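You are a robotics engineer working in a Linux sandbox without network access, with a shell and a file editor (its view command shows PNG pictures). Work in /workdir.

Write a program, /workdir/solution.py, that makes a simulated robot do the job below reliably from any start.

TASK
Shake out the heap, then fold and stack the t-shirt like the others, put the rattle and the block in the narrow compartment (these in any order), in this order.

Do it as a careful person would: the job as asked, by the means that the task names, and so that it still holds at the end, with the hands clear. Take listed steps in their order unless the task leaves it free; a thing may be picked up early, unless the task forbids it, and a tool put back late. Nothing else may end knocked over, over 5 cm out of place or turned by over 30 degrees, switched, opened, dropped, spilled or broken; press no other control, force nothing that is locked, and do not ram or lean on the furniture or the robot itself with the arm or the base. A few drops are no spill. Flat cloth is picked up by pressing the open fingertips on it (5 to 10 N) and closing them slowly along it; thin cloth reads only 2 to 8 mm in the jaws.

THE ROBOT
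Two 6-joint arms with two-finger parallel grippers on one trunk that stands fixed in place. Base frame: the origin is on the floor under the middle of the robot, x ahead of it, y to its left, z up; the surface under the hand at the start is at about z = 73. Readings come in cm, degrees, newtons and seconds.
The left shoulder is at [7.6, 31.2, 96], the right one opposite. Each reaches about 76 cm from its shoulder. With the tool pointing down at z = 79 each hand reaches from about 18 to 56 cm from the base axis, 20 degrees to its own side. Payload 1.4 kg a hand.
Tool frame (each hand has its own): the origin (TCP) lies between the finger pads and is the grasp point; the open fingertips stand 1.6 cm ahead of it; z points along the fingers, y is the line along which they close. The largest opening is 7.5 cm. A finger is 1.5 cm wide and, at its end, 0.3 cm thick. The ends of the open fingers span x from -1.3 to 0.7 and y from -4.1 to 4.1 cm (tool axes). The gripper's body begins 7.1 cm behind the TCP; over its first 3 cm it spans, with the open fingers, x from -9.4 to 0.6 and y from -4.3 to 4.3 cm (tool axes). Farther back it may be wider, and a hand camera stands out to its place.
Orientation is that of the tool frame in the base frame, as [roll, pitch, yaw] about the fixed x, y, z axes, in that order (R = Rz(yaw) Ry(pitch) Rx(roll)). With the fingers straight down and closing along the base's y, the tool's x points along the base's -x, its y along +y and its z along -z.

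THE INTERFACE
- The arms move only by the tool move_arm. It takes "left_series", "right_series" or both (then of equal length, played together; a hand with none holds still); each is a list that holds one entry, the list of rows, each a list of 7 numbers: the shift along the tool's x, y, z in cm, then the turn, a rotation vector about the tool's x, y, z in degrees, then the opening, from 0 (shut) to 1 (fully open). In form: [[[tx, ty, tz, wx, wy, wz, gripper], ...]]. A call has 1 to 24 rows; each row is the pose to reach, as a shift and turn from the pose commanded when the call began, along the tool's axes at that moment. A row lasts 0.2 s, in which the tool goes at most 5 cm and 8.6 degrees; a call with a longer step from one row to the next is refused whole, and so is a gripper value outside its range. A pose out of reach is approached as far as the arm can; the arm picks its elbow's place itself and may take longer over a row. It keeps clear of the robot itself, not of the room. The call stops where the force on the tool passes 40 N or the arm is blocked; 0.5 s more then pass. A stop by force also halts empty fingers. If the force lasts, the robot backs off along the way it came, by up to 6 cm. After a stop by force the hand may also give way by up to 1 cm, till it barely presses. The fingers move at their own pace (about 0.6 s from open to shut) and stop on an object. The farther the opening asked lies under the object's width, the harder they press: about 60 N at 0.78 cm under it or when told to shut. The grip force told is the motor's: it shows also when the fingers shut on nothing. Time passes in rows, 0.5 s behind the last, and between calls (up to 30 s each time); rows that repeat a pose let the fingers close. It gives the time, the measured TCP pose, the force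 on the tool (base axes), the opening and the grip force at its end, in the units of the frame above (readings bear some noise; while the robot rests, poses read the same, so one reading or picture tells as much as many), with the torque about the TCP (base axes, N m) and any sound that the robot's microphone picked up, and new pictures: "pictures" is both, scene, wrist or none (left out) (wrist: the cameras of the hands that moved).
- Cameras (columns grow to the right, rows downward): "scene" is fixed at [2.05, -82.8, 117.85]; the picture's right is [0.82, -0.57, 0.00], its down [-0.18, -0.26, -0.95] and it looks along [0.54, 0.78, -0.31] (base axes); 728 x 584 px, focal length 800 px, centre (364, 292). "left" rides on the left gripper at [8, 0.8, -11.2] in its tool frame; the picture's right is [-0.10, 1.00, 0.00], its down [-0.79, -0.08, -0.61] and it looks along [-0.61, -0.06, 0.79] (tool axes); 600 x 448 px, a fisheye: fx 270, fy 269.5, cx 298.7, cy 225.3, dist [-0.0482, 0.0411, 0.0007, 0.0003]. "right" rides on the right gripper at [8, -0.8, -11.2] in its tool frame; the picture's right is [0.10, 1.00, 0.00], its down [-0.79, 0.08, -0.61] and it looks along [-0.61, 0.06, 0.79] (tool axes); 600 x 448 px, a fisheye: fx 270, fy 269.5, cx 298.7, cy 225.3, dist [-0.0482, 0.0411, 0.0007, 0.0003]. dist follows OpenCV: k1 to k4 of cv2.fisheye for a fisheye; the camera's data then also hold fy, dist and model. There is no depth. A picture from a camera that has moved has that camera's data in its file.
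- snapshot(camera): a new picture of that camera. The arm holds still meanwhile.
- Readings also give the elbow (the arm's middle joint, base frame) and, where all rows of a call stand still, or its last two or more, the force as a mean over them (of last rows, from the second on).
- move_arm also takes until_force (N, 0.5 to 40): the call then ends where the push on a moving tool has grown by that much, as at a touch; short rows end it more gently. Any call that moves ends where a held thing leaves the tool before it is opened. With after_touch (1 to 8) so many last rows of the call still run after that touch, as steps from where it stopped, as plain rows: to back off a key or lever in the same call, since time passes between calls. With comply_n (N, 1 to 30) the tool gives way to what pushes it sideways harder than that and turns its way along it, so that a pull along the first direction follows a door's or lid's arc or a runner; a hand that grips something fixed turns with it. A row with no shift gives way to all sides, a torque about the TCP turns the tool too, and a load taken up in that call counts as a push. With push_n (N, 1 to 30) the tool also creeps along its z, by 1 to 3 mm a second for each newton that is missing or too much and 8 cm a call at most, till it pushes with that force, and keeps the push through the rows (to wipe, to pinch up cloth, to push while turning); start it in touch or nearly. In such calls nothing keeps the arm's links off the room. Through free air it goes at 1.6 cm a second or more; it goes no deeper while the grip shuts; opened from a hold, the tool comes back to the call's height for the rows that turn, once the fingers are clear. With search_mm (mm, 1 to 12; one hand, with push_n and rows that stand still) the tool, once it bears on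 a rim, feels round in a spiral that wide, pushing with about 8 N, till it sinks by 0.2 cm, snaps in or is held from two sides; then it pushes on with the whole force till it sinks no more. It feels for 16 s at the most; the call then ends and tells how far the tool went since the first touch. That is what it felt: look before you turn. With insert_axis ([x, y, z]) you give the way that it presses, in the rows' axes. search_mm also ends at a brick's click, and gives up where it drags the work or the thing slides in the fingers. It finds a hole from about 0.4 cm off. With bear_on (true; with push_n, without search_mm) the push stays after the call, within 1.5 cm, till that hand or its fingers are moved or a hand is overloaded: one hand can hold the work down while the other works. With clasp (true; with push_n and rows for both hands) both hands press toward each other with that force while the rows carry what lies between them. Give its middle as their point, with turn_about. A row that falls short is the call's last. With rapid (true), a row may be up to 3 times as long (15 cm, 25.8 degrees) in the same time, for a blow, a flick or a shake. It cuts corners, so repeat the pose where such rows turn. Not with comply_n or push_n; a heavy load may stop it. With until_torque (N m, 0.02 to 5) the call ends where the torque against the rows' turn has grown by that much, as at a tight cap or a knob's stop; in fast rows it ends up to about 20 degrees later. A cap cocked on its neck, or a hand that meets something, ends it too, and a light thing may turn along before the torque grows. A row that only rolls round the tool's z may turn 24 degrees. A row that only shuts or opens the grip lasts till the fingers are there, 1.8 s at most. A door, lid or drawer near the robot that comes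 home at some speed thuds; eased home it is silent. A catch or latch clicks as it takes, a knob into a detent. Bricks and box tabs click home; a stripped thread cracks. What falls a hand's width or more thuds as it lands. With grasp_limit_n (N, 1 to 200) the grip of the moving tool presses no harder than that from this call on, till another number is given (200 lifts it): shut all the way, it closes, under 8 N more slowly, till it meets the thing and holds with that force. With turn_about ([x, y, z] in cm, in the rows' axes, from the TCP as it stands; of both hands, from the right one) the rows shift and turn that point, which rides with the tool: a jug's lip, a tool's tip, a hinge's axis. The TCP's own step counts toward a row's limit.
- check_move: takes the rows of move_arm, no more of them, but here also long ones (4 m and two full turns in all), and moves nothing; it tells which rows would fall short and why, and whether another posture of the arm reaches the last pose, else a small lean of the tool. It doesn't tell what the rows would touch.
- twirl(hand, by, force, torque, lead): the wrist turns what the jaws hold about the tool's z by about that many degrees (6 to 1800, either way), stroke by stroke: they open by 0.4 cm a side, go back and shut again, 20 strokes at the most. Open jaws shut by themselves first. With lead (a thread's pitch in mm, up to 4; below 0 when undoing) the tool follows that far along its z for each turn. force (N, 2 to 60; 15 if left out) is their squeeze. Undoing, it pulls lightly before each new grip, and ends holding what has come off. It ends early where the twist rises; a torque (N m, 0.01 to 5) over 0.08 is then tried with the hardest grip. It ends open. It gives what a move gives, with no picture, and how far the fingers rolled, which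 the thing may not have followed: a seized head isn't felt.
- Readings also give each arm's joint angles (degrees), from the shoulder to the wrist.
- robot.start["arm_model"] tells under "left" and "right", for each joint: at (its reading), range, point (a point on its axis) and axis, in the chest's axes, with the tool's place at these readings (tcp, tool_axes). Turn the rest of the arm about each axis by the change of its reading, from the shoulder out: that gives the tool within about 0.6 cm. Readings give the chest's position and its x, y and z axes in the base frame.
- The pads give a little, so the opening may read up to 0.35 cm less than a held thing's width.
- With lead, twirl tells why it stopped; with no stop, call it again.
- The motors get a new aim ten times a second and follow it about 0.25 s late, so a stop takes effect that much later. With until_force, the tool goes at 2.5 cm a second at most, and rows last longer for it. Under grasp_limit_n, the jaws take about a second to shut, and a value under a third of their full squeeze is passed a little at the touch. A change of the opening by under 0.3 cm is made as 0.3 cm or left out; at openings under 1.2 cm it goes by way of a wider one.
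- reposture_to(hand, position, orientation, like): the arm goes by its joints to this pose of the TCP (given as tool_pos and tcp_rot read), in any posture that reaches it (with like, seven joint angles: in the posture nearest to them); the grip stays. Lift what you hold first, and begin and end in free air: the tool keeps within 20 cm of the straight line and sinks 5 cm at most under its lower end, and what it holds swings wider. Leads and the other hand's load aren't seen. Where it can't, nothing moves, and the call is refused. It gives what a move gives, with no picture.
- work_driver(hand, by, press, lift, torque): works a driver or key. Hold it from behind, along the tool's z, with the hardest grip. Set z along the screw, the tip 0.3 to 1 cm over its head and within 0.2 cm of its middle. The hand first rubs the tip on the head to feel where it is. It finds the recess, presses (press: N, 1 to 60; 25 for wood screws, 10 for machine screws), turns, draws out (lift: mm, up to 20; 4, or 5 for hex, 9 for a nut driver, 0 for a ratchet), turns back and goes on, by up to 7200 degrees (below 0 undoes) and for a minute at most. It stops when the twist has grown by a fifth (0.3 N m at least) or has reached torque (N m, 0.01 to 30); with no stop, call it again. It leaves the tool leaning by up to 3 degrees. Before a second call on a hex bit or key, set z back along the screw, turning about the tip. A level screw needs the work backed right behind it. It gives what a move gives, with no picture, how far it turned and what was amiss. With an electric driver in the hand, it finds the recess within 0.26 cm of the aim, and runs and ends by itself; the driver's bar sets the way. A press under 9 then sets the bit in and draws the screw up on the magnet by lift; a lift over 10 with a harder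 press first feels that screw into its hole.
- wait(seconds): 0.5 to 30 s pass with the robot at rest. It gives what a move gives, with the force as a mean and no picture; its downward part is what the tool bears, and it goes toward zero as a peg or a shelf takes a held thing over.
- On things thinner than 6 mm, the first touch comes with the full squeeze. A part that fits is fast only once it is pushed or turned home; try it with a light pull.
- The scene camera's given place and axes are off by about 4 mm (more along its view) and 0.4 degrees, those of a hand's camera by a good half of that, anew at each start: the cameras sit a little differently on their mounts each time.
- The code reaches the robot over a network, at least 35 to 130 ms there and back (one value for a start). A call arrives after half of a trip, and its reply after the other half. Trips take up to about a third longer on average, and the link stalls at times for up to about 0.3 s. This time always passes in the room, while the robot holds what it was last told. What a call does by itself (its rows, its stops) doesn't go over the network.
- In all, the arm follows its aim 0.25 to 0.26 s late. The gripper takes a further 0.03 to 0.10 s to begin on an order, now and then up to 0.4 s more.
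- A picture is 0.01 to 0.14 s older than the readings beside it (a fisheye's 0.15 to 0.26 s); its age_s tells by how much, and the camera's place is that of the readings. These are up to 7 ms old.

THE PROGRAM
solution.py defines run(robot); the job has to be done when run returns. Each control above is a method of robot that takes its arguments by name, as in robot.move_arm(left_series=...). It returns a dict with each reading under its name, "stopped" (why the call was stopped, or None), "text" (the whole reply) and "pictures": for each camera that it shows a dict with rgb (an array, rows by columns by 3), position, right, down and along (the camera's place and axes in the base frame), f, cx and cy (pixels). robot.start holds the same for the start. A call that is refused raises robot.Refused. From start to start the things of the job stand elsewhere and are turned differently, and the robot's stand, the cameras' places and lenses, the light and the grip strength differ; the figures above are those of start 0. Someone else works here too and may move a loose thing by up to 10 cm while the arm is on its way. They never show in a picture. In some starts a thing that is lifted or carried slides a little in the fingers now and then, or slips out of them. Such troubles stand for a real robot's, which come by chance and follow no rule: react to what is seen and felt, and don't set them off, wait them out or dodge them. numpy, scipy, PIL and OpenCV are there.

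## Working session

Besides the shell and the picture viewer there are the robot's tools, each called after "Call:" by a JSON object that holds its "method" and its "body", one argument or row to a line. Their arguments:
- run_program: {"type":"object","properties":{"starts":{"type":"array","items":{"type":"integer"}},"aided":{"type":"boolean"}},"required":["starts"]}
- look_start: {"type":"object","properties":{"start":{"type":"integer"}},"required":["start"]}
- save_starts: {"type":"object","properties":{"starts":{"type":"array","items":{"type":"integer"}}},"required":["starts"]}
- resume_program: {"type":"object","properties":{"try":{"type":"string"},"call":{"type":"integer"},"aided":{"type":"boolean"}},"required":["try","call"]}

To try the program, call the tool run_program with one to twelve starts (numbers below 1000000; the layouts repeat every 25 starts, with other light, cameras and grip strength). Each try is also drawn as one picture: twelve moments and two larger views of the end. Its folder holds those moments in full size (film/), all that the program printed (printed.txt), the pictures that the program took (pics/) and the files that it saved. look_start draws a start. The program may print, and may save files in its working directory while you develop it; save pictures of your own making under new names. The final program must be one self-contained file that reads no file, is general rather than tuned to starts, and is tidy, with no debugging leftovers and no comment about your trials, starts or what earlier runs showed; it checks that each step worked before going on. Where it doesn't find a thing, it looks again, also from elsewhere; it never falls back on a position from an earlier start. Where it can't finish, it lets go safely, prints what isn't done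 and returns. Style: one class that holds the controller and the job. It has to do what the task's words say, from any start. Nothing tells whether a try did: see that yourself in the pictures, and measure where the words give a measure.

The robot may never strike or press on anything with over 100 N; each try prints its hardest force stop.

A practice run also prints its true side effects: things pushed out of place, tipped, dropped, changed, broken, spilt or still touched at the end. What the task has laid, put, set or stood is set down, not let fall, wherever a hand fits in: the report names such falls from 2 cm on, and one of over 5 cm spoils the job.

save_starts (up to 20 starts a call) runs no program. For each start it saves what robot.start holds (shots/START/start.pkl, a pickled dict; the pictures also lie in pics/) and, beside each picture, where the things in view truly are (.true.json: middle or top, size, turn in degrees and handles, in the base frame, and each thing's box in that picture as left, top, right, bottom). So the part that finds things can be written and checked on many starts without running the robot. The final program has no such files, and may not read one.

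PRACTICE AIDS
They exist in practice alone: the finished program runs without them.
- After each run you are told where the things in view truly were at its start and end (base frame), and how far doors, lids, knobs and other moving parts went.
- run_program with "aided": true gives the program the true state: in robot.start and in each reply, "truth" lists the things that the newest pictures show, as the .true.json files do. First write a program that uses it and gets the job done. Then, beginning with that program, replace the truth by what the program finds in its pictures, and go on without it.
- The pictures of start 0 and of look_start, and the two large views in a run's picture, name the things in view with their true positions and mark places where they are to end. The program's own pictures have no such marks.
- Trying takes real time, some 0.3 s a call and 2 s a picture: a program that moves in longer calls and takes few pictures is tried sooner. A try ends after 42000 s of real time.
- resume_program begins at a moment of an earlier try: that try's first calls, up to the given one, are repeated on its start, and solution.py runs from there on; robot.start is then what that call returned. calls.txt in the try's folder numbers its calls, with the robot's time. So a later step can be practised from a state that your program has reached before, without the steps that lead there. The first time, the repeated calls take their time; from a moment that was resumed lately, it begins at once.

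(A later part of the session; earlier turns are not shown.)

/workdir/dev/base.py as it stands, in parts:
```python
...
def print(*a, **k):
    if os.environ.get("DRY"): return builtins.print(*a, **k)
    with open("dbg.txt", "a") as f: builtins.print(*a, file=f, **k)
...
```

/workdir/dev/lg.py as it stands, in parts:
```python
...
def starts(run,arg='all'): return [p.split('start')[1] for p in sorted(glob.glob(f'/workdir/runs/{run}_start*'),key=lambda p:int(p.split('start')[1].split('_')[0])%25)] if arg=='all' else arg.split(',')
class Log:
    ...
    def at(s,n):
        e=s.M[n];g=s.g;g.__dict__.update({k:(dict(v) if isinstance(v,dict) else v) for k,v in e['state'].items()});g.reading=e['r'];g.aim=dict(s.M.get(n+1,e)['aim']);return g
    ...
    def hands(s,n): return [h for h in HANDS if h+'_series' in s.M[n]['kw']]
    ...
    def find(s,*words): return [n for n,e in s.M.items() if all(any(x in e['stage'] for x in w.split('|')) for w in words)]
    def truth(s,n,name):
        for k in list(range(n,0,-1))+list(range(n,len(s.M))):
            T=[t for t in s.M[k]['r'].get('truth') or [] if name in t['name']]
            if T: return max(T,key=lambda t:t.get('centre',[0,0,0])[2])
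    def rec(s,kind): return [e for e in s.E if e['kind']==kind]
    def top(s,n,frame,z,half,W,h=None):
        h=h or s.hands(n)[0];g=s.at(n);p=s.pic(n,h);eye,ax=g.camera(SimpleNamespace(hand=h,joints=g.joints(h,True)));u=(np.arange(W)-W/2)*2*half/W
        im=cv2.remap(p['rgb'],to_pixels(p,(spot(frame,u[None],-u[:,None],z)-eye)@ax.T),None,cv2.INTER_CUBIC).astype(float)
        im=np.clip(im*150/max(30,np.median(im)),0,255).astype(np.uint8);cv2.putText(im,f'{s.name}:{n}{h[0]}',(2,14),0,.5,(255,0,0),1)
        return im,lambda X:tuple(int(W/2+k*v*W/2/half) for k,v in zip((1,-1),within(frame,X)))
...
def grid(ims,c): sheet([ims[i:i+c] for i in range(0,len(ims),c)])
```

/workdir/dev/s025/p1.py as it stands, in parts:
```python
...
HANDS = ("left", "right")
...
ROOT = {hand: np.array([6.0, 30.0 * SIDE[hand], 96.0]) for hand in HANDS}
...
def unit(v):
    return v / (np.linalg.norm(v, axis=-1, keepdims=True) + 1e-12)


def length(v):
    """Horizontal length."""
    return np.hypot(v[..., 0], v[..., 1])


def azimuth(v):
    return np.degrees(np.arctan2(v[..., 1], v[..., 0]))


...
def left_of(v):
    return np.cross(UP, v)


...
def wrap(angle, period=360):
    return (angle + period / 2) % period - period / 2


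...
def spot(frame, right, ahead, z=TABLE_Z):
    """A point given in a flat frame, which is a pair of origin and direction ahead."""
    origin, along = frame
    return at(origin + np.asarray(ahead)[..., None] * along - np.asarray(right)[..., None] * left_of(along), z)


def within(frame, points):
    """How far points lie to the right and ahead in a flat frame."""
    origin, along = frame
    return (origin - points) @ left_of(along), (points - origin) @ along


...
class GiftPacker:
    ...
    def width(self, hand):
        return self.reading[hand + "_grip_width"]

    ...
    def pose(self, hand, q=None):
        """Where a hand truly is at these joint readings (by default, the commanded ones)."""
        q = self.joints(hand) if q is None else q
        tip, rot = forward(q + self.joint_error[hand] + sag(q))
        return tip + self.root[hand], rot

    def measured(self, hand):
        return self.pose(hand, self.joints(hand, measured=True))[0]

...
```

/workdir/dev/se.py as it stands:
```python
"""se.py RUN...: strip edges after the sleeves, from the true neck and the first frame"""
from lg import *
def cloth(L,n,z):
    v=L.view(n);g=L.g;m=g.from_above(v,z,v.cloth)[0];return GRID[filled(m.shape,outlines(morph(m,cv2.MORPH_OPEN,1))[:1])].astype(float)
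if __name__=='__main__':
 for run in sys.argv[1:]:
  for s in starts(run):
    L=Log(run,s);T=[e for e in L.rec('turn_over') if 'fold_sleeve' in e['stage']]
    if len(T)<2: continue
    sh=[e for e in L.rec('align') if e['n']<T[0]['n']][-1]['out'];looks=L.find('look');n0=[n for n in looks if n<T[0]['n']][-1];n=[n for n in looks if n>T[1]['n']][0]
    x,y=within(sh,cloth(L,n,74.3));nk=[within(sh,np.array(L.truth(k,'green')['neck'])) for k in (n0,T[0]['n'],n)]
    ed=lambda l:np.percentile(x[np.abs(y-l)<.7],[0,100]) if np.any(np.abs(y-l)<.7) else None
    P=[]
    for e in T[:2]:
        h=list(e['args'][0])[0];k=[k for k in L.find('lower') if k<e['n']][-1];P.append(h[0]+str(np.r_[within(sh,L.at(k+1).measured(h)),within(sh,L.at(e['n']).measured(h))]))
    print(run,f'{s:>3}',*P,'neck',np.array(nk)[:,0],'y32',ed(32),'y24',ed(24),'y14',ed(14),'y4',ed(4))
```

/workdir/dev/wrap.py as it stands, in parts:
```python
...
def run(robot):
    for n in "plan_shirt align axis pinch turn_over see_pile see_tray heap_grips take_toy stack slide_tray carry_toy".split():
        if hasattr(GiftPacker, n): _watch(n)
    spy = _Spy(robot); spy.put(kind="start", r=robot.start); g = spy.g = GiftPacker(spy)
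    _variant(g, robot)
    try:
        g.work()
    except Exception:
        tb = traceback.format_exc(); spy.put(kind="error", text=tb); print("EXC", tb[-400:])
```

```bash
cd /workdir/dev; cat > t3.py <<'E'
from lg import *
R=[];S=[]
for run in ('022','023','024','025'):
  for s in starts(run):
    L=Log(run,s)
    for n,e in L.M.items():
        if e.get('r') and e['r']['stopped']: print(run,s,n,e['stage'][-3:],e['r']['stopped'][:70],[np.array(e['r'][h+'_force']) for h in L.hands(n)])
    for n in L.find('lower','pinch'):
        for h in L.hands(n):
            g=L.at(n);r=L.M[n]['r'];r2=L.M[n+1]['r']
            R.append((length(g.measured(h)-ROOT[h]),r[h+'_force'][2],np.linalg.norm(r2[h+'_force']),g.measured(h)[2],g.pose(h)[0][2],r2[h+'_grip_width']));S.append((run,s,n,h,L.M[n]['stage'][-3]))
A=np.array(R);np.set_printoptions(precision=2)
for lo,hi in ((0,22),(22,26),(26,30),(30,36),(36,44),(44,52),(52,60),(60,80)):
    m=(A[:,0]>=lo)&(A[:,0]<hi)
    if m.any(): print(lo,hi,m.sum(),'F',np.percentile(A[m,1],[0,10,50,90,100]),'F2',np.percentile(A[m,2],[50,90,100]),'z',np.percentile(A[m,3],[5,50,95]),'empty',(A[m,5]<0.1).sum())
for a,s in zip(A,S):
    if max(a[1],a[2])>24: print(a,*s)
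E
python t3.py | cut -c1-220
```

```text
022 51 130 ['smooth', 'brush'] stopped in row 14 (right hand): the force on the tool passed its limit [array([ 0.1, -1. ,  0.5])]
022 51 154 ['pick_sleeves', 'pinch', 'lower'] stopped in row 4 (left hand): the force on the tool passed its limit a [array([0.1, 0.1, 2.1]), array([ 0.9,  0.6, -0.9])]
022 29 145 ['view_of', 'reach', 'travel'] stopped in row 1 (right hand): the held thing left the tool; the comma [array([-0.1, -0.2, -0.2])]
022 70 25 ['make_room', 'carry_toy', 'jaws'] stopped in row 1 (right hand): the force on the tool passed its limit  [array([ 1.5, -0.1,  0.4])]
023 26 247 ['carry_toy', 'take_toy', 'shift'] stopped in row 4 (left hand): the held thing left the tool; the comman [array([ 1.2,  0.8, -0.3])]
023 36 38 ['make_room', 'carry_toy', 'travel'] stopped in row 6 (left hand): the held thing left the tool; the comman [array([-2.5, -1.4,  0.8])]
023 44 135 ['fold_side', 'fold_edge', 'turn_over'] stopped in row 3 (right hand): the held thing left the tool; the comma [array([-1.7, -0.3,  0.2])]
024 76 217 ['pack_toy', 'carry_toy', 'travel'] stopped in row 1 (right hand): the held thing left the tool; the comma [array([ 0.1,  0.5, -1.2])]
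024 64 146 ['carry_toy', 'take_toy', 'shift'] stopped in row 4 (left hand): the held thing left the tool; the comman [array([ 0.1, -0.4, -0.1])]
025 50 108 ['fold', 'turn_over'] stopped in row 17 (right hand): the arm was blocked; the commanded pos [array([0.9, 0.1, 0.4]), array([-2.5,  0.2,  1.3])]
025 134 196 ['view_of', 'reach', 'travel'] stopped in row 1 (left hand): the held thing left the tool; the comman [array([ 2.2, -0.4,  0.1])]
025 46 112 ['pinch_end', 'pinch', 'jaws'] stopped in row 1 (left hand): the force on the tool passed its limit a [array([1.8, 0. , 0.5]), array([0. , 0.7, 0.5])]
22 26 6 F [13.1  15.7  19.55 28.7  31.9 ] F2 [12.54 15.2  15.88] z [73.44 73.68 73.94] empty 0
26 30 31 F [10.2 14.  17.3 21.3 23.4] F2 [14.36 16.98 19.97] z [72.93 73.29 73.66] empty 2
30 36 81 F [ 1.1  9.3 14.4 17.4 20.4] F2 [11.4  14.21 16.37] z [72.98 73.27 73.63] empty 7
36 44 109 F [-0.4   9.18 12.8  17.44 32.3 ] F2 [ 9.33 15.   33.22] z [72.47 73.26 73.79] empty 17
44 52 102 F [ 5.6   7.21  9.   13.79 24.8 ] F2 [ 7.14 12.77 25.81] z [72.64 73.21 73.83] empty 15
52 60 123 F [ 4.3  5.6  7.8  9.3 10.6] F2 [6.04 7.43 8.91] z [73.11 73.41 74.01] empty 6
60 80 58 F [-0.9   3.67  5.4   7.48  9.  ] F2 [4.47 5.77 6.79] z [73.14 73.75 74.18] empty 4
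[44.54 23.   25.81 72.97 71.02  0.  ] 023 51 59 left pick_heap
[42.92 26.5  26.34 72.52 71.09  0.  ] 023 51 98 left pick_heap
[40.01 32.3  33.22 72.46 71.2   0.  ] 023 51 108 left pick_heap
[40.52 30.4  29.88 72.44 71.16  0.  ] 023 51 112 left pick_heap
[41.34 29.9  29.26 72.45 71.12  0.  ] 023 51 116 left pick_heap
[46.54 24.1  23.58 72.63 70.97  0.  ] 023 26 119 left pick_sleeves
[46.29 24.8  22.16 72.64 70.98  0.  ] 023 26 123 left pick_sleeves
[46.79 24.1  20.38 72.73 70.95  0.27] 023 26 157 left pick_sleeves
[24.1  25.5  11.09 73.62 72.12  0.29] 023 36 141 left pinch_end
[25.49 31.9   1.87 73.99 72.08  0.34] 025 46 111 left pinch_end
```

```bash
cd /workdir/dev; cat fv.py; cat hf.py; python fv.py 025 42,65,152,46,94,95
```

```text
"""fv.py RUN starts: laid shirt, then the views of the fold stage, bundle and stack"""
from lg import *
rows=[];N=10;W=170
for s in starts(*sys.argv[1:3]):
    L=Log(sys.argv[1],s);sh=L.rec('plan_shirt')[0]['out'];row=[];st=L.find('stack');u=lambda a:[n for n in a if n+1 not in a]
    f=u(L.find('look','fold_sides'));f=f if len(f)<=7 else f[:6]+f[-1:]
    ns=L.find('look','smooth')[:1]+f+[0]*(7-len(f))+L.find('look','see_bundle')[:1]+[n for n in L.find('look','find_tray') if st and n>st[-1]][:1];al=L.find('look')+[9999]
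    for n in ns:
        if not n: row.append(np.zeros((W,W,3),np.uint8));continue
        S=L.M[n]['stage'];fr,z,half=(spot(sh,0,19),sh[1]),73.7,25
        if 'see_bundle' in S: fr,z,half=(spot(sh,0,10),-sh[1]),74.5,16
        if 'find_tray' in S: t=L.M[n+1]['state']['tray'];fr,z,half=(spot(t,0,PILE_IN_TRAY),t[1]),78.8,16
        im,px=L.top(n,fr,z,half,W);m=min(k for k in al if k>n)
        if 'find_tray' in S: cv2.polylines(im,[np.array([px(p) for p in corners(*fr,PILE_SIZE)])],True,(255,255,0),1)
        for k in L.find('lower'):
            if n<k<m:
                g=L.at(k)
                for h in L.hands(k): p,R=g.pose(h,g.joints(h,True));y=R[:,1]*g.width(h)/2;cv2.line(im,px(p-y),px(p+y),(255,0,0) if h=='right' else (0,0,255),1)
        row.append(im)
    rows.append(row)
sheet(rows)
"""hf.py RUN: the half fold: fingertips and true neck along the strip (0 = shoulder end), and the bundle's extent"""
from lg import *
for s in starts(*sys.argv[1:3]):
    L=Log(sys.argv[1],s);A=[e for e in L.rec('axis') if 'fold' in e['stage']];B=[e for e in L.rec('axis') if 'stack' in e['stage']]
    if not B: continue
    top,size=A[-1]['out'];ns=[n for n in L.find('fold') if n>A[-1]['n']];o=f'{s:>3} len {size:.1f}'
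    def st(n):
        g=L.at(n);return '('+' '.join('%.1f'%within(top,g.measured(h))[1] for h in HANDS)+')'
    def nk(n): T=L.truth(n,'green');return 'n%.1f h%.1f'%(within(top,np.array(T['neck']))[1],within(top,np.array(T['corners'][:2]))[1].mean())
    p=[n for n in ns if L.M[n]['stage'][-2:]==['pinch','jaws']];t=[n for n in ns if 'turn_over' in L.M[n]['stage']][-1];b,bs=B[0]['out'];g=L.at(p[-1])
    o+=f" {nk(A[-1]['n'])} pinch x{len(p)} w{g.width('left')}/{g.width('right')} {st(p[-1])} {nk(p[-1])} | over {st(t)} {nk(t)} | bundle {within(top,b[0])[1]:.1f}+{bs:.1f} {nk(B[0]['n'])}"
    print(o)
```

View /tmp/v.png

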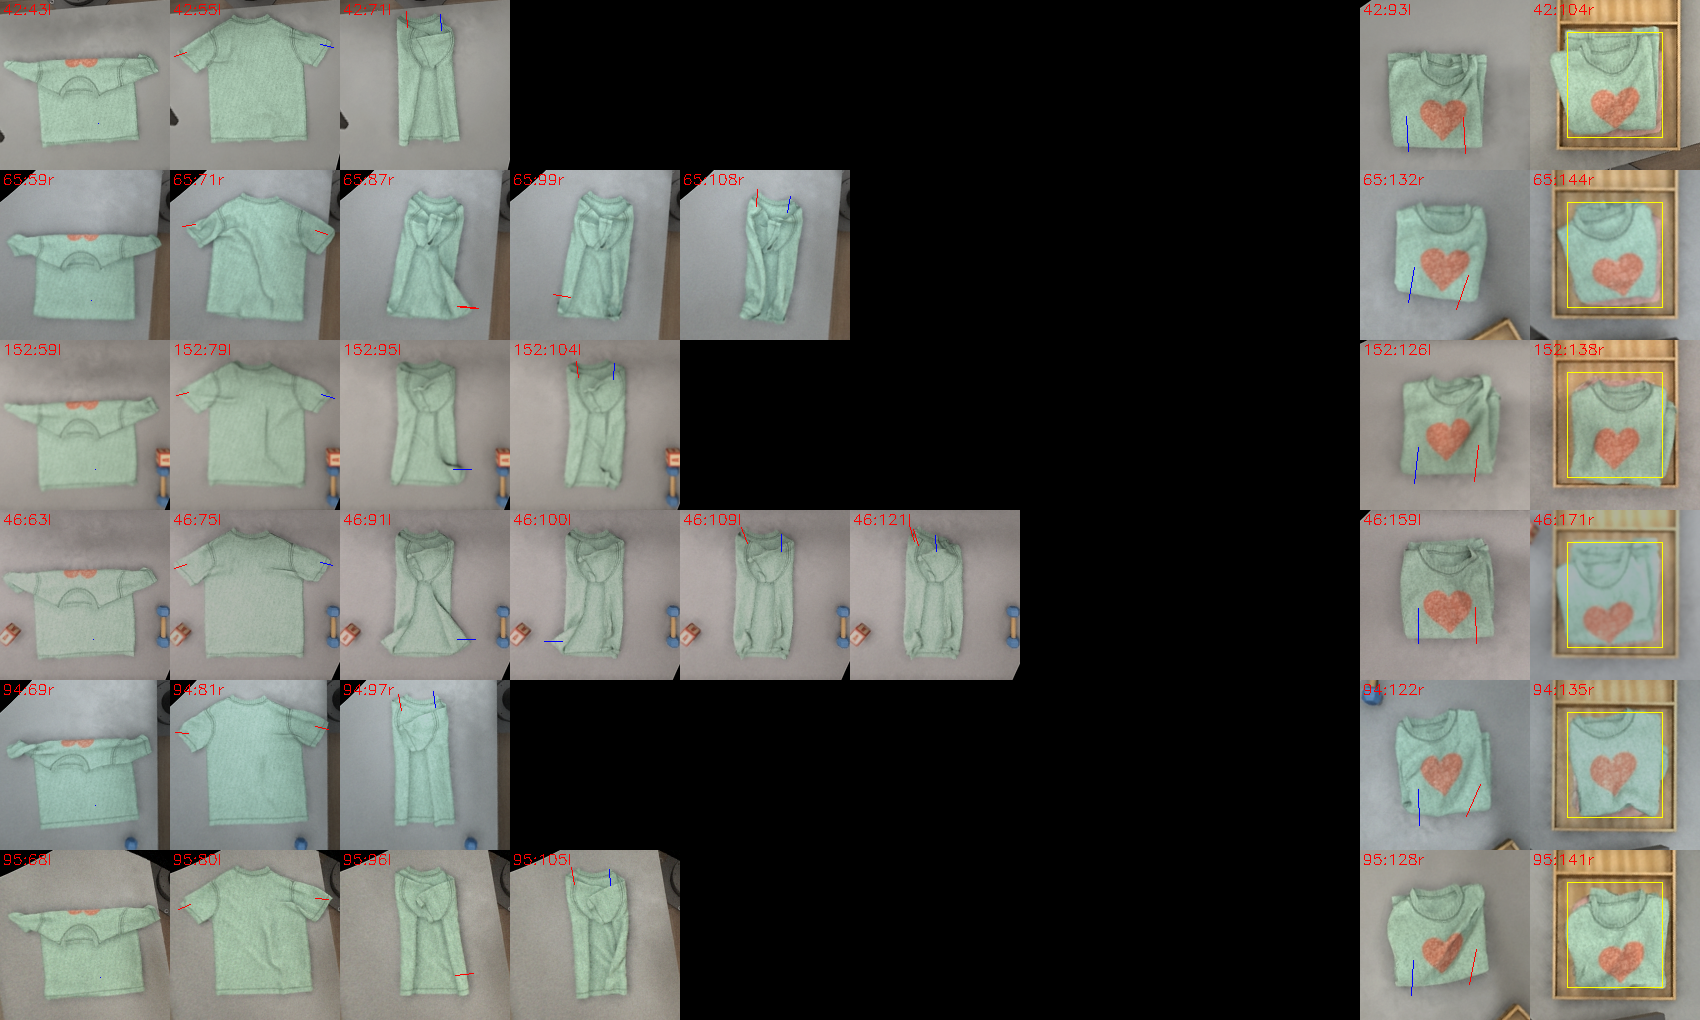

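```bash
cd /workdir/dev; cat wrap.py | head -60; cat > t4.py <<'E'
from lg import *
for run in sys.argv[1].split(','):
  for s in starts(run):
    L=Log(run,s);ns=[n for n in L.find('stack') if 'stack' in L.M[n]['stage']]
    B=[e for e in L.rec('axis') if 'stack' in e['stage']]
    if not B: continue
    fold,size=B[-1]['out'];pile=L.rec('see_pile')[-1]['out']
    p=[n for n in ns if L.M[n]['stage'][-2:]==['pinch','jaws']][-1];tr=[n for n in ns if L.M[n]['stage'][-1]=='stack' and n>p]
    if not tr: continue
    o=f'{run} {s:>3} {size:.1f} '
    for tag,n,fr in (('see',B[-1]['n'],fold),('pin',p,None),('hang',tr[-2],None),('lay',tr[-1],None),('end',ns[-1],pile)):
        g=L.at(n);a,b=g.measured('left'),g.measured('right');T=L.truth(n,'green')
        f=fr or ((a+b)/2,unit(at(-left_of(a-b),0)))
        nk=np.array(T['neck']);c=np.array(T['corners'])
        o+=f"| {tag} n{within(f,nk)[0]:+.1f} h{within(f,c[:2])[0].mean():+.1f} "
        if tag=='pin': o+=f"a{wrap(azimuth(f[1])-azimuth(fold[1])):+.0f} w{g.width('left')}/{g.width('right')} "
        if tag=='hang': o+=f"z{nk[2]:.1f},{c[0,2]:.1f},{c[1,2]:.1f} dz{a[2]-b[2]:+.1f} "
    print(o)
print(T)
E
python t4.py 024,025 | cut -c1-600
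```

```text
import os, pickle, sys, time, traceback
def _stage():
    f = sys._getframe(); n = []
    while f:
        if hasattr(GiftPacker, f.f_code.co_name) and not f.f_code.co_name.startswith("_"): n.append(f.f_code.co_name)
        f = f.f_back
    return [x for x in n[::-1] if x not in ("run", "send", "drive", "trace", "attempt", "work", "stack_shirt", "spread", "fill_compartment")]
class _Spy:
    def __init__(s, robot): s.robot = robot; s.start = robot.start; s.Refused = robot.Refused; s.file = open("log2.pkl", "wb"); s.n = 0; s.t0 = time.time()
    def put(s, **e): pickle.dump(dict(e, n=s.n, stage=_stage()), s.file); s.file.flush()
    def move_arm(s, **kw):
        st = _stage(); own = "pictures" in kw
        if not own and st:
            if st[-1] in ("shake_out", "shake", "stack", "turn_over"): kw["pictures"] = "both"
            elif st[-1] == "lower" or st[-2:] in (["pinch", "jaws"], ["take_toy", "jaws"], ["carry_toy", "jaws"], ["slide_tray", "jaws"]): kw["pictures"] = "wrist"
        r = s.robot.move_arm(**kw); s.n += 1; q = {k: v for k, v in r.items() if k != "text"}; g = s.g
        q["pictures"] = {c: dict(p, rgb=cv2.imencode(".png" if own else ".jpg", p["rgb"])[1]) for c, p in (r.get("pictures") or {}).items()}
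        s.put(kind="move", kw=kw, r=q, aim=dict(g.aim), wall=time.time() - s.t0, cpu=time.process_time(),
              state=dict(table=g.table, tray=g.tray, toys=dict(g.toys), joint_error=dict(g.joint_error), root=dict(g.root), stacked=g.stacked))
        return r
def _watch(name):
    f = getattr(GiftPacker, name); static = isinstance(GiftPacker.__dict__[name], staticmethod)
    def small(x):
        if isinstance(x, np.ndarray) and x.size > 200 or isinstance(x, SimpleNamespace): return None
        return [small(y) for y in x] if isinstance(x, (tuple, list)) else x
    def _w(self, *a, **k):
        out = f(*a, **k) if static else f(self, *a, **k)
        self.robot.put(kind=name, args=small(a), out=small(out)); return out
    _w.__name__ = name; setattr(GiftPacker, name, _w)
def run(robot):
    for n in "plan_shirt align axis pinch turn_over see_pile see_tray heap_grips take_toy stack slide_tray carry_toy".split():
        if hasattr(GiftPacker, n): _watch(n)
    spy = _Spy(robot); spy.put(kind="start", r=robot.start); g = spy.g = GiftPacker(spy)
    _variant(g, robot)
    try:
        g.work()
    except Exception:
        tb = traceback.format_exc(); spy.put(kind="error", text=tb); print("EXC", tb[-400:])
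024  76 19.2 | see n-0.7 h+7.5 | pin n-1.0 h+7.8 a+1 w0.7/0.67 | hang n-0.0 h+7.6 z82.0,97.6,83.1 dz-0.6 | lay n-0.5 h+8.5 | end n-1.7 h+7.4 
024  53 20.7 | see n+1.7 h+8.2 | pin n+1.0 h+7.8 a-7 w0.6/0.66 | hang n+2.1 h+0.5 z82.3,97.9,82.0 dz+0.3 | lay n+2.8 h+0.2 | end n+2.6 h-0.6 
024  54 20.4 | see n+0.3 h-8.6 | pin n-1.4 h-9.1 a+1 w0.55/0.76 | hang n-1.2 h+0.8 z82.0,94.1,88.8 dz-0.2 | lay n-1.5 h+0.1 | end n-1.3 h+0.6 
024  81 19.5 | see n+1.9 h-8.1 | pin n+2.6 h-8.0 a+9 w0.53/0.62 | hang n+1.3 h-0.2 z81.4,95.8,82.1 dz+0.1 | lay n+2.2 h+0.2 | end n+3.4 h+0.9 
024  58 21.4 | see n-0.7 h+0.6 | pin n-0.5 h-8.8 a+3 w0.86/0.78 | hang n-1.1 h-0.1 z83.0,99.1,89.0 dz-0.5 | lay n-0.5 h-0.1 | end n+0.1 h+0.8 
024  60 21.8 | see n-1.3 h-7.9 | pin n-0.2 h-7.5 a+11 w0.54/0.78 | hang n-2.9 h+0.2 z83.3,99.0,99.1 dz+0.3 | lay n-1.6 h+0.3 | end n+0.1 h+1.2 
024  37 19.9 | see n-0.2 h+8.5 | pin n-1.2 h+8.3 a-2 w0.79/0.65 | hang n+1.4 h+0.2 z86.3,96.8,83.4 dz-0.6 | lay n-0.2 h-0.4 | end n-1.1 h-0.5 
024  64 19.6 | see n+0.1 h+7.7 | pin n-1.7 h+6.8 a-11 w0.72/0.74 | hang n-1.2 h+8.4 z84.4,83.3,83.8 dz-0.2 | lay n-2.3 h+7.8 | end n-1.3 h+7.7 
024  66 19.6 | see n-2.9 h+7.4 | pin n-1.3 h+0.9 a+10 w0.62/0.78 | hang n-2.8 h+0.7 z83.3,90.7,97.5 dz+0.5 | lay n-1.5 h+0.8 | end n-0.9 h+0.2 
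024  69 22.3 | see n+3.5 h-2.0 | pin n+1.0 h-3.7 a-5 w0.43/0.29 | hang n+0.5 h-3.4 z85.5,83.2,83.3 dz-0.7 | lay n-0.1 h-3.9 | end n+1.7 h-3.3 
024  73 19.8 | see n-2.1 h+8.3 | pin n-1.3 h+8.8 a+5 w0.74/0.67 | hang n-3.7 h+8.2 z84.8,97.8,86.5 dz+0.1 | lay n-2.6 h+8.9 | end n-2.1 h+8.9 
025 152 20.2 | see n-0.5 h+7.4 | pin n+1.1 h+0.0 a+6 w0.7/0.65 | hang n+0.6 h+0.5 z82.0,97.6,85.6 dz-0.6 | lay n+0.2 h+0.0 | end n+0.1 h-1.5 
025 106 19.1 | see n+1.1 h-0.2 | pin n+0.4 h+0.2 a+2 w0.84/0.68 | hang n+0.3 h+0.1 z81.6,96.6,98.4 dz-0.7 | lay n+0.1 h+0.2 | end n-0.6 h-0.3 
025 134 20.8 | see n-0.7 h+0.6 | pin n+0.7 h+0.3 a+7 w0.64/0.68 | hang n+0.5 h+0.6 z82.5,97.9,85.3 dz-0.2 | lay n+0.1 h-0.6 | end n+1.0 h+0.1 
025 109 20.9 | see n-1.3 h-0.1 | pin n-1.8 h+0.4 a-2 w0.81/0.81 | hang n-1.4 h+0.0 z82.9,99.0,91.8 dz+0.0 | lay n-1.6 h-0.5 | end n-1.9 h-0.6 
025  63 19.2 | see n+0.9 h-7.0 | pin n+0.3 h-7.1 a+3 w0.68/0.76 | hang n-1.3 h+0.4 z83.1,97.1,97.3 dz+0.1 | lay n-0.6 h+0.4 | end n-1.1 h-0.2 
025  65 18.0 | see n+0.9 h-7.3 | pin n-0.4 h-7.7 a-1 w0.68/0.88 | hang n-1.8 h+0.4 z82.6,80.8,95.2 dz+0.1 | lay n-0.9 h+0.4 | end n-2.1 h+0.1 
025  42 18.6 | see n+2.6 h+9.3 | pin n+0.9 h+8.9 a-8 w0.75/0.77 | hang n+0.4 h+8.0 z81.6,90.8,79.2 dz+0.1 | lay n+0.6 h+8.7 | end n-1.4 h+7.4 
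025  94 19.7 | see n-1.0 h-6.7 | pin n-0.9 h-6.1 a+5 w0.62/0.73 | hang n-3.3 h+0.5 z83.4,98.6,97.4 dz+0.0 | lay n-2.4 h+0.4 | end n-2.3 h-0.2 
025  95 19.7 | see n-1.2 h+0.6 | pin n+0.8 h-0.3 a+14 w0.83/0.76 | hang n-0.7 h+0.3 z83.9,96.4,97.8 dz+0.1 | lay n-0.1 h-0.4 | end n-0.0 h+0.3 
025  46 18.7 | see n-0.4 h-0.1 | pin n-0.9 h+7.2 a-5 w0.81/0.59 | hang n-0.3 h+8.3 z83.0,94.8,80.6 dz-0.9 | lay n-1.2 h+7.8 | end n-2.8 h+7.0 
{'name': 'green baby t-shirt', 'centre': [36.3, -25.5, 78.9], 'corners': [[27.3, -32.3, 78.7], [45.8, -36.1, 79.3], [47.9, -20.7, 79.0], [29.2, -17.0, 78.8]], 'top_z': 81.2, 'own_corners': [[46.1, -24.8, 78.9], [45.8, -31.9, 79.8], [38.6, -20.4, 80.1], [34.7, -26.1, 78.1]], 'lies_open': 0.29, 'neck': [44.3, -25.6, 78.7]}
```

```bash
cd /workdir/dev; cat > t4.py <<'E'
from lg import *
for run in sys.argv[1].split(','):
  for s in starts(run):
    L=Log(run,s);ns=[n for n in L.find('stack') if 'stack' in L.M[n]['stage']]
    B=[e for e in L.rec('axis') if 'stack' in e['stage']]
    if not B: continue
    fold,size=B[-1]['out'];pile=L.rec('see_pile')[-1]['out']
    p=[n for n in ns if L.M[n]['stage'][-2:]==['pinch','jaws']][-1];tr=[n for n in ns if L.M[n]['stage'][-1]=='stack' and n>p]
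    if not tr: continue
    g=L.at(p);o=f"{run} {s:>3} {size:.1f} n{tr} grip"+'/'.join('%+.1f'%within(fold,g.measured(h))[0] for h in HANDS)
    for n in (tr[-1],tr[-1]+1):
        g=L.at(n);o+=' at'+'/'.join('%+.1f'%within(pile,g.measured(h))[0] for h in HANDS)
    o+=' neck '+' '.join('%+.1f'%within(pile,np.array(L.truth(n,'green')['neck']))[0] for n in range(tr[-2],ns[-1]))
    o+=' hem '+' '.join('%+.1f'%within(pile,np.array(L.truth(n,'green')['own_corners'][:2]))[0].mean() for n in (tr[-2],tr[-1],ns[-1]))
    o+=' z%.1f'%np.array(L.truth(tr[-2],'green')['own_corners'])[:,2].min()
    o+=' c%+.1f,%+.1f'%within(pile,np.array(L.truth(ns[-1],'green')['corners']).mean(0))
    P=L.truth(L.rec('see_pile')[-1]['n'],'pink');o+=' pile%+.1f,%+.1f'%within(pile,np.array(P['corners']).mean(0))
    print(o)
E
python t4.py 024,025 | cut -c1-260
```

```text
Traceback (most recent call last):
  File "/workdir/dev/t4.py", line 17, in <module>
    P=L.truth(L.rec('see_pile')[-1]['n'],'pink');o+=' pile%+.1f,%+.1f'%within(pile,np.array(P['corners']).mean(0))
                                                                                            ~^^^^^^^^^^^
TypeError: 'NoneType' object is not subscriptable
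```

```bash
cd /workdir/dev; python - <<'E'
from lg import *
L=Log('025','42')
for t in L.M[L.rec('see_pile')[-1]['n']]['r']['truth']: print(str(t)[:260])
E
```

```text
{'name': 'green baby t-shirt', 'centre': [55.1, 9.6, 74.3], 'corners': [[46.1, 1.5, 74.4], [63.4, -1.0, 74.0], [65.4, 18.1, 73.9], [47.6, 18.2, 74.3]], 'top_z': 77.0, 'own_corners': [[65.1, 13.5, 74.1], [63.5, 1.1, 73.6], [56.9, 14.9, 75.6], [52.2, 13.7, 74.3]
{'name': 'rattle', 'centre': [55.0, 43.3, 74.6], 'size': [11.4, 3.8, 3.3], 'yaw': -160.0, 'tilt': 0, 'foot_top_z': [73.0, 76.3]}
{'name': 'narrow compartment', 'top': [58.2, -27.2, 73.6], 'size': [23.4, 7.7], 'yaw': -106.0}
{'name': 'block', 'centre': [41.2, 45.6, 74.9], 'size': [3.8, 3.8, 3.8], 'yaw': 61.0, 'tilt': 0, 'foot_top_z': [73.0, 76.8]}
{'name': 'folded baby t-shirt', 'centre': [41.1, -22.6, 76.6], 'size': [18.0, 19.9, 2.0], 'yaw': -105.0, 'tilt': 0, 'foot_top_z': [75.6, 77.7]}
```

```bash
cd /workdir/dev; sed -i "s/,'pink');o+=' pile%+.1f,%+.1f'%within(pile,np.array(P\['corners'\]).mean(0))/,'folded');o+=' pile%+.1f,%+.1f'%within(pile,np.array(P['centre']))/" t4.py; python t4.py 024,025 | cut -c1-260
```

```text
024  76 19.2 n[141, 142] grip-5.9/+4.6 at-5.9/+4.4 at-5.9/+4.5 neck -0.7 -1.3 -1.4 -1.4 -1.7 hem +0.5 +0.3 +0.3 z82.8 c-1.0,+0.3 pile-0.4,+0.4
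024  53 20.7 n[124, 125, 126] grip-5.4/+3.7 at-4.9/+3.5 at-4.6/+3.5 neck +1.0 +2.5 +2.5 +2.3 +2.6 hem +1.8 +2.1 +2.1 z81.9 c+0.5,-0.8 pile-0.3,+0.7
024  54 20.4 n[117, 118, 119] grip-6.2/+8.0 at-5.7/+7.8 at-5.8/+7.9 neck -0.9 -0.2 -0.3 -0.2 -1.3 hem +1.8 +2.1 +1.8 z82.2 c-0.1,-1.4 pile-0.1,+0.6
024  81 19.5 n[137, 138, 139] grip-4.3/+5.7 at-4.0/+5.6 at-3.8/+5.8 neck +1.9 +3.2 +3.1 +3.3 +3.4 hem +1.5 +2.3 +2.7 z81.8 c+1.1,+0.5 pile+0.1,+0.5
024  58 21.4 n[149, 150, 151] grip-5.4/+7.3 at-5.0/+7.4 at-5.1/+7.5 neck -0.3 +0.0 -0.0 -0.0 +0.1 hem +2.6 +2.7 +2.7 z84.2 c+0.6,-2.0 pile-0.2,+0.7
024  60 21.8 n[148, 149, 150] grip-4.7/+6.1 at-4.9/+6.1 at-4.5/+6.2 neck -3.6 -0.7 -0.7 -0.6 +0.1 hem +0.4 +2.7 +2.7 z86.0 c+1.4,-0.9 pile-0.1,+0.5
024  37 19.9 n[125, 126, 127] grip-6.8/+5.3 at-6.3/+5.0 at-6.2/+5.3 neck +0.2 -0.8 -0.8 -0.8 -1.1 hem +3.7 +4.5 +4.4 z82.8 c-0.4,-0.5 pile-0.4,+0.9
024  64 19.6 n[121, 122, 123] grip-5.2/+4.6 at-5.0/+4.6 at-4.9/+4.5 neck -2.1 -1.5 -1.4 -1.4 -1.3 hem +1.8 +1.7 +1.6 z80.2 c+0.3,+0.9 pile-0.3,+0.0
024  66 19.6 n[138, 139] grip-5.4/+4.6 at-5.1/+4.7 at-5.0/+4.6 neck -3.2 -1.5 -1.6 -1.6 -0.9 hem -1.8 -1.7 -1.5 z83.5 c+0.5,+0.1 pile-0.2,+0.5
024  69 22.3 n[160, 161, 162] grip-3.1/+8.1 at-2.6/+8.2 at-2.8/+8.0 neck +2.6 +3.8 +3.8 +3.7 +1.7 hem +0.5 -0.6 -1.2 z78.2 c-1.5,-0.5 pile+0.3,+0.8
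024  73 19.8 n[115, 116] grip-6.3/+5.6 at-6.0/+5.4 at-6.1/+5.5 neck -4.2 -3.0 -3.0 -2.9 -2.1 hem +0.3 +0.4 +0.9 z81.8 c+0.1,-0.1 pile-0.6,+0.7
025 152 20.2 n[130, 131, 132] grip-5.2/+5.5 at-5.3/+5.0 at-5.3/+5.2 neck +0.6 -0.6 -0.6 -0.4 +0.1 hem +2.9 +1.9 +2.3 z84.1 c-1.0,-0.7 pile-0.7,+1.3
025 106 19.1 n[135, 136] grip-5.1/+5.4 at-5.5/+4.8 at-5.3/+4.8 neck +0.2 +0.2 +0.0 -0.0 -0.6 hem +2.1 +1.6 +1.3 z81.5 c+0.3,+0.5 pile+0.1,+0.5
025 134 20.8 n[143, 144, 145] grip-3.7/+5.7 at-3.6/+5.1 at-3.5/+5.0 neck +1.3 +1.4 +1.4 +1.3 +1.0 hem +2.1 +0.5 +0.3 z83.5 c+0.3,-1.6 pile-0.4,-0.1
025 109 20.9 n[110, 111] grip-5.7/+6.1 at-5.9/+5.6 at-5.8/+5.6 neck -1.4 -1.2 -1.2 -1.1 -1.9 hem +2.0 +1.6 +1.2 z81.9 c-0.4,-0.9 pile-0.3,-0.1
025  63 19.2 n[133, 134] grip-5.6/+5.9 at-5.9/+5.6 at-5.6/+5.5 neck -1.4 -0.6 -0.5 -0.4 -1.1 hem +1.5 +2.0 +1.7 z80.6 c+0.8,+0.5 pile-0.1,+1.1
025  65 18.0 n[137, 138] grip-4.6/+5.1 at-4.8/+4.5 at-4.6/+4.6 neck -1.8 -1.1 -1.2 -1.4 -2.1 hem -1.6 -1.3 -1.5 z80.1 c-0.6,+0.9 pile+0.3,+0.1
025  42 18.6 n[97, 98] grip-5.7/+4.5 at-6.3/+3.7 at-6.1/+3.7 neck -0.4 -0.5 -0.6 -0.5 -1.4 hem +0.4 -1.1 -1.3 z79.2 c-1.0,+1.3 pile+0.0,+0.3
025  94 19.7 n[127, 128, 129] grip-5.3/+5.3 at-5.5/+4.7 at-5.3/+4.8 neck -3.5 -2.3 -2.3 -2.2 -2.3 hem +1.8 +3.6 +3.6 z83.5 c-0.2,+0.5 pile-0.1,+0.5
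025  95 19.7 n[133, 134, 135] grip-4.5/+6.9 at-4.6/+6.2 at-4.4/+6.4 neck +0.4 +0.6 +0.6 +0.6 -0.0 hem +1.7 +1.8 +1.3 z82.2 c+0.7,+0.5 pile-0.3,+1.2
025  46 18.7 n[163, 164, 165] grip-5.5/+4.8 at-5.7/+4.4 at-5.8/+4.3 neck -0.7 -1.7 -1.7 -1.6 -2.8 hem +1.5 +0.4 -0.4 z79.9 c-0.8,+1.3 pile-0.1,+0.6
```

```bash
cd /workdir/dev; cat ev.py | head -30; python ev.py 025 all 2>&1 | cut -c1-220; python ev.py 024 all 2>&1 | cut -c1-220
```

```text
"""ev.py RUN starts [all]: measures of the stack from its last picture (or every picture)"""
from lg import *
from se import cloth
ims=[]
for s in starts(*sys.argv[1:3]):
    L=Log(sys.argv[1],s);P=L.rec('see_pile');ns=L.find('look','check_stack|square_up');ns=[n for n in ns if n+1 not in ns]
    if not ns: print(s,'no stack');continue
    for n in ns if len(sys.argv)>3 else ns[-1:]:
        fr=P[-1]['out'];x,y=within(fr,cloth(L,n,78.7));v=L.view(n);g=L.g
        def prof(a,b,sg): lv=np.linspace(b.min()+1.5,b.max()-1.5,15);return np.array([np.max(sg*a[np.abs(b-l)<.3]) for l in lv])
        st=[(p.max()-np.median(p)) for p in (prof(x,y,-1),prof(x,y,1),prof(y,x,-1),prof(y,x,1))]
        red=GRID[g.from_above(v,80.6,v.red)[0]&(outside(GRID,*fr,PILE_SIZE)<-1)];hx,hy=within(fr,red.mean(0)) if len(red) else (9,9)
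        print(f"{s:>4}:{n} w {np.ptp(x):.1f} l {np.ptp(y):.1f} edges {-x.min()-9:+.1f} {x.max()-9:+.1f} | {-y.min()-9.95:+.1f} {y.max()-9.95:+.1f} stick",np.array(st),f"fill {len(x)/16/np.ptp(x)/np.ptp(y):.2f} heart {hx-(x.min()+x.max())/2:+.1f} {hy:+.1f} area {len(red)/16:.0f} eye",np.r_[within(fr,g.camera(v)[0]),g.camera(v)[0][2]-79])
        im,px=L.top(n,fr,78.7,15,320);cv2.polylines(im,[np.array([px(p) for p in corners(*fr,PILE_SIZE)])],True,(255,255,0),1);ims.append(im)
grid(ims,6)
50 no stack
 152:153 w 19.8 l 19.5 edges +0.3 +1.5 | +1.0 -1.4 stick [0.7 0.9 0.3 1. ] fill 0.85 heart -1.3 -3.3 area 32 eye [-1.6 -2.4 52.5]
55 no stack
 106:142 w 19.2 l 19.0 edges +1.1 +0.1 | -1.0 +0.1 stick [0.8 0.6 0.5 0.5] fill 0.88 heart -0.5 -2.6 area 34 eye [-1.  -2.6 52.5]
 134:151 w 18.1 l 19.8 edges -0.7 +0.9 | +0.4 -0.4 stick [0.7 0.3 0.4 1. ] fill 0.85 heart -0.6 -3.4 area 37 eye [ 0.9 -2.6 48.5]
 109:136 w 19.6 l 20.5 edges +0.4 +1.1 | +0.1 +0.5 stick [0.3 1.  0.3 0.9] fill 0.89 heart -1.3 -2.4 area 37 eye [ 1.6 -2.3 52.2]
  63:140 w 18.5 l 19.8 edges +0.4 +0.1 | -0.9 +0.8 stick [0.5 0.5 0.6 1. ] fill 0.86 heart -0.9 -3.1 area 36 eye [ -2.3 -10.3  48.4]
  65:152 w 17.7 l 19.1 edges +1.4 -1.6 | -1.6 +0.8 stick [1.8 0.3 0.9 0.5] fill 0.66 heart +1.8 -2.9 area 38 eye [-0.4 -2.4 52.2]
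  42:123 w 19.0 l 19.3 edges +1.9 -1.0 | -0.8 +0.2 stick [1.3 0.5 0.7 0.2] fill 0.74 heart +1.4 -3.9 area 34 eye [ 3.1 -1.8 52.3]
  94:135 w 18.4 l 20.2 edges -0.2 +0.6 | -0.8 +1.1 stick [0.8 1.2 0.7 1.1] fill 0.82 heart -0.9 -0.6 area 15 eye [ -2.2 -10.2  48.6]
  95:141 w 19.5 l 19.1 edges +0.8 +0.7 | -0.3 -0.5 stick [1.3 0.7 0.3 0.9] fill 0.85 heart +0.7 -4.3 area 32 eye [ -2.4 -10.4  48.6]
  46:180 w 18.4 l 19.9 edges +1.4 -0.9 | -0.7 +0.7 stick [0.8 0.4 0.5 0.5] fill 0.72 heart +0.1 -4.2 area 26 eye [ 1.7 -2.7 52.4]
  76:154 w 18.8 l 19.2 edges +0.2 +0.6 | -0.8 +0.0 stick [0.4 1.1 0.5 0.6] fill 0.87 heart -1.1 -1.7 area 34 eye [ 3.1 -1.9 52.5]
  53:139 w 17.9 l 20.1 edges -0.9 +0.9 | +1.0 -0.8 stick [0.8 0.9 0.9 0.8] fill 0.83 heart -0.2 -3.3 area 35 eye [-1.6 -3.2 52. ]
  54:142 w 20.2 l 19.4 edges +1.2 +1.0 | +0.9 -1.4 stick [1.  0.3 0.2 0.7] fill 0.89 heart -0.8 -4.3 area 34 eye [ -2.9 -10.1  48.6]
  81:149 w 17.9 l 19.0 edges -0.7 +0.6 | -1.6 +0.7 stick [1.  0.3 0.4 0.8] fill 0.87 heart +0.9 -2.2 area 33 eye [-1.2 -2.6 52.7]
  58:168 w 19.8 l 22.5 edges +0.2 +1.6 | +2.3 +0.3 stick [0.7 0.4 1.2 1.6] fill 0.82 heart +0.2 -2.4 area 30 eye [ -2.8 -10.1  48.2]
84 no stack
  60:172 w 18.3 l 21.3 edges -0.9 +1.2 | +1.3 +0.2 stick [1.3 0.3 0.4 1. ] fill 0.88 heart -0.5 -2.5 area 38 eye [-2.1 -2.7 48.3]
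  37:148 w 20.4 l 20.0 edges +0.8 +1.6 | -0.4 +0.5 stick [0.8 1.  0.7 1.1] fill 0.69 heart -1.1 -4.3 area 36 eye [-1.2 -2.3 52.3]
  64:137 w 19.5 l 19.6 edges +0.8 +0.7 | -1.1 +0.8 stick [0.7 0.8 0.3 1.4] fill 0.83 heart -0.4 -3.1 area 36 eye [ 6.5 -9.4 44.4]
  66:149 w 17.8 l 19.4 edges -0.8 +0.6 | -0.5 -0.0 stick [0.3 0.8 0.8 1. ] fill 0.85 heart -1.0 -2.4 area 39 eye [-1.6 -2.3 51.8]
  69:180 w 22.1 l 22.0 edges +3.7 +0.4 | +2.0 +0.1 stick [1.3 1.2 0.9 2.8] fill 0.65 heart +0.6 -6.9 area 25 eye [ -2.5 -10.   48.3]
  73:126 w 18.9 l 19.7 edges +0.2 +0.7 | -0.5 +0.4 stick [0.5 0.4 0.4 0.9] fill 0.88 heart -1.5 -2.9 area 36 eye [ 6.5 -8.8 48.6]
```

```bash
cd /workdir/dev; cat > big.py <<'E'
"""big.py RUN starts: bundle and stack, large"""
from lg import *
ims=[];W=316
for s in starts(*sys.argv[1:3]):
    L=Log(sys.argv[1],s);u=lambda a:[n for n in a if n+1 not in a];ns=u(L.find('look','square_up'))
    if not ns: continue
    B=[e for e in L.rec('axis') if 'stack' in e['stage']][-1];fold,size=B['out'];P=L.rec('see_pile')[-1]['out']
    for n,fr,z in ((B['n'],(spot(fold,0,size/2),fold[1]),75),(ns[0],P,79)):
        im,px=L.top(n,fr,z,14,W);T=L.truth(n,'green')
        if T:
            cv2.circle(im,px(np.array(T['neck'])),3,(0,0,255),-1);cv2.polylines(im,[np.array([px(np.array(p)) for p in T['corners']])],True,(255,255,0),1)
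            cv2.putText(im,'%.1f'%T['top_z'],(W-50,14),0,.5,(0,0,255),1)
        ims.append(im)
grid(ims,6)
E
python big.py 025 all
```

```text
(no output)
```

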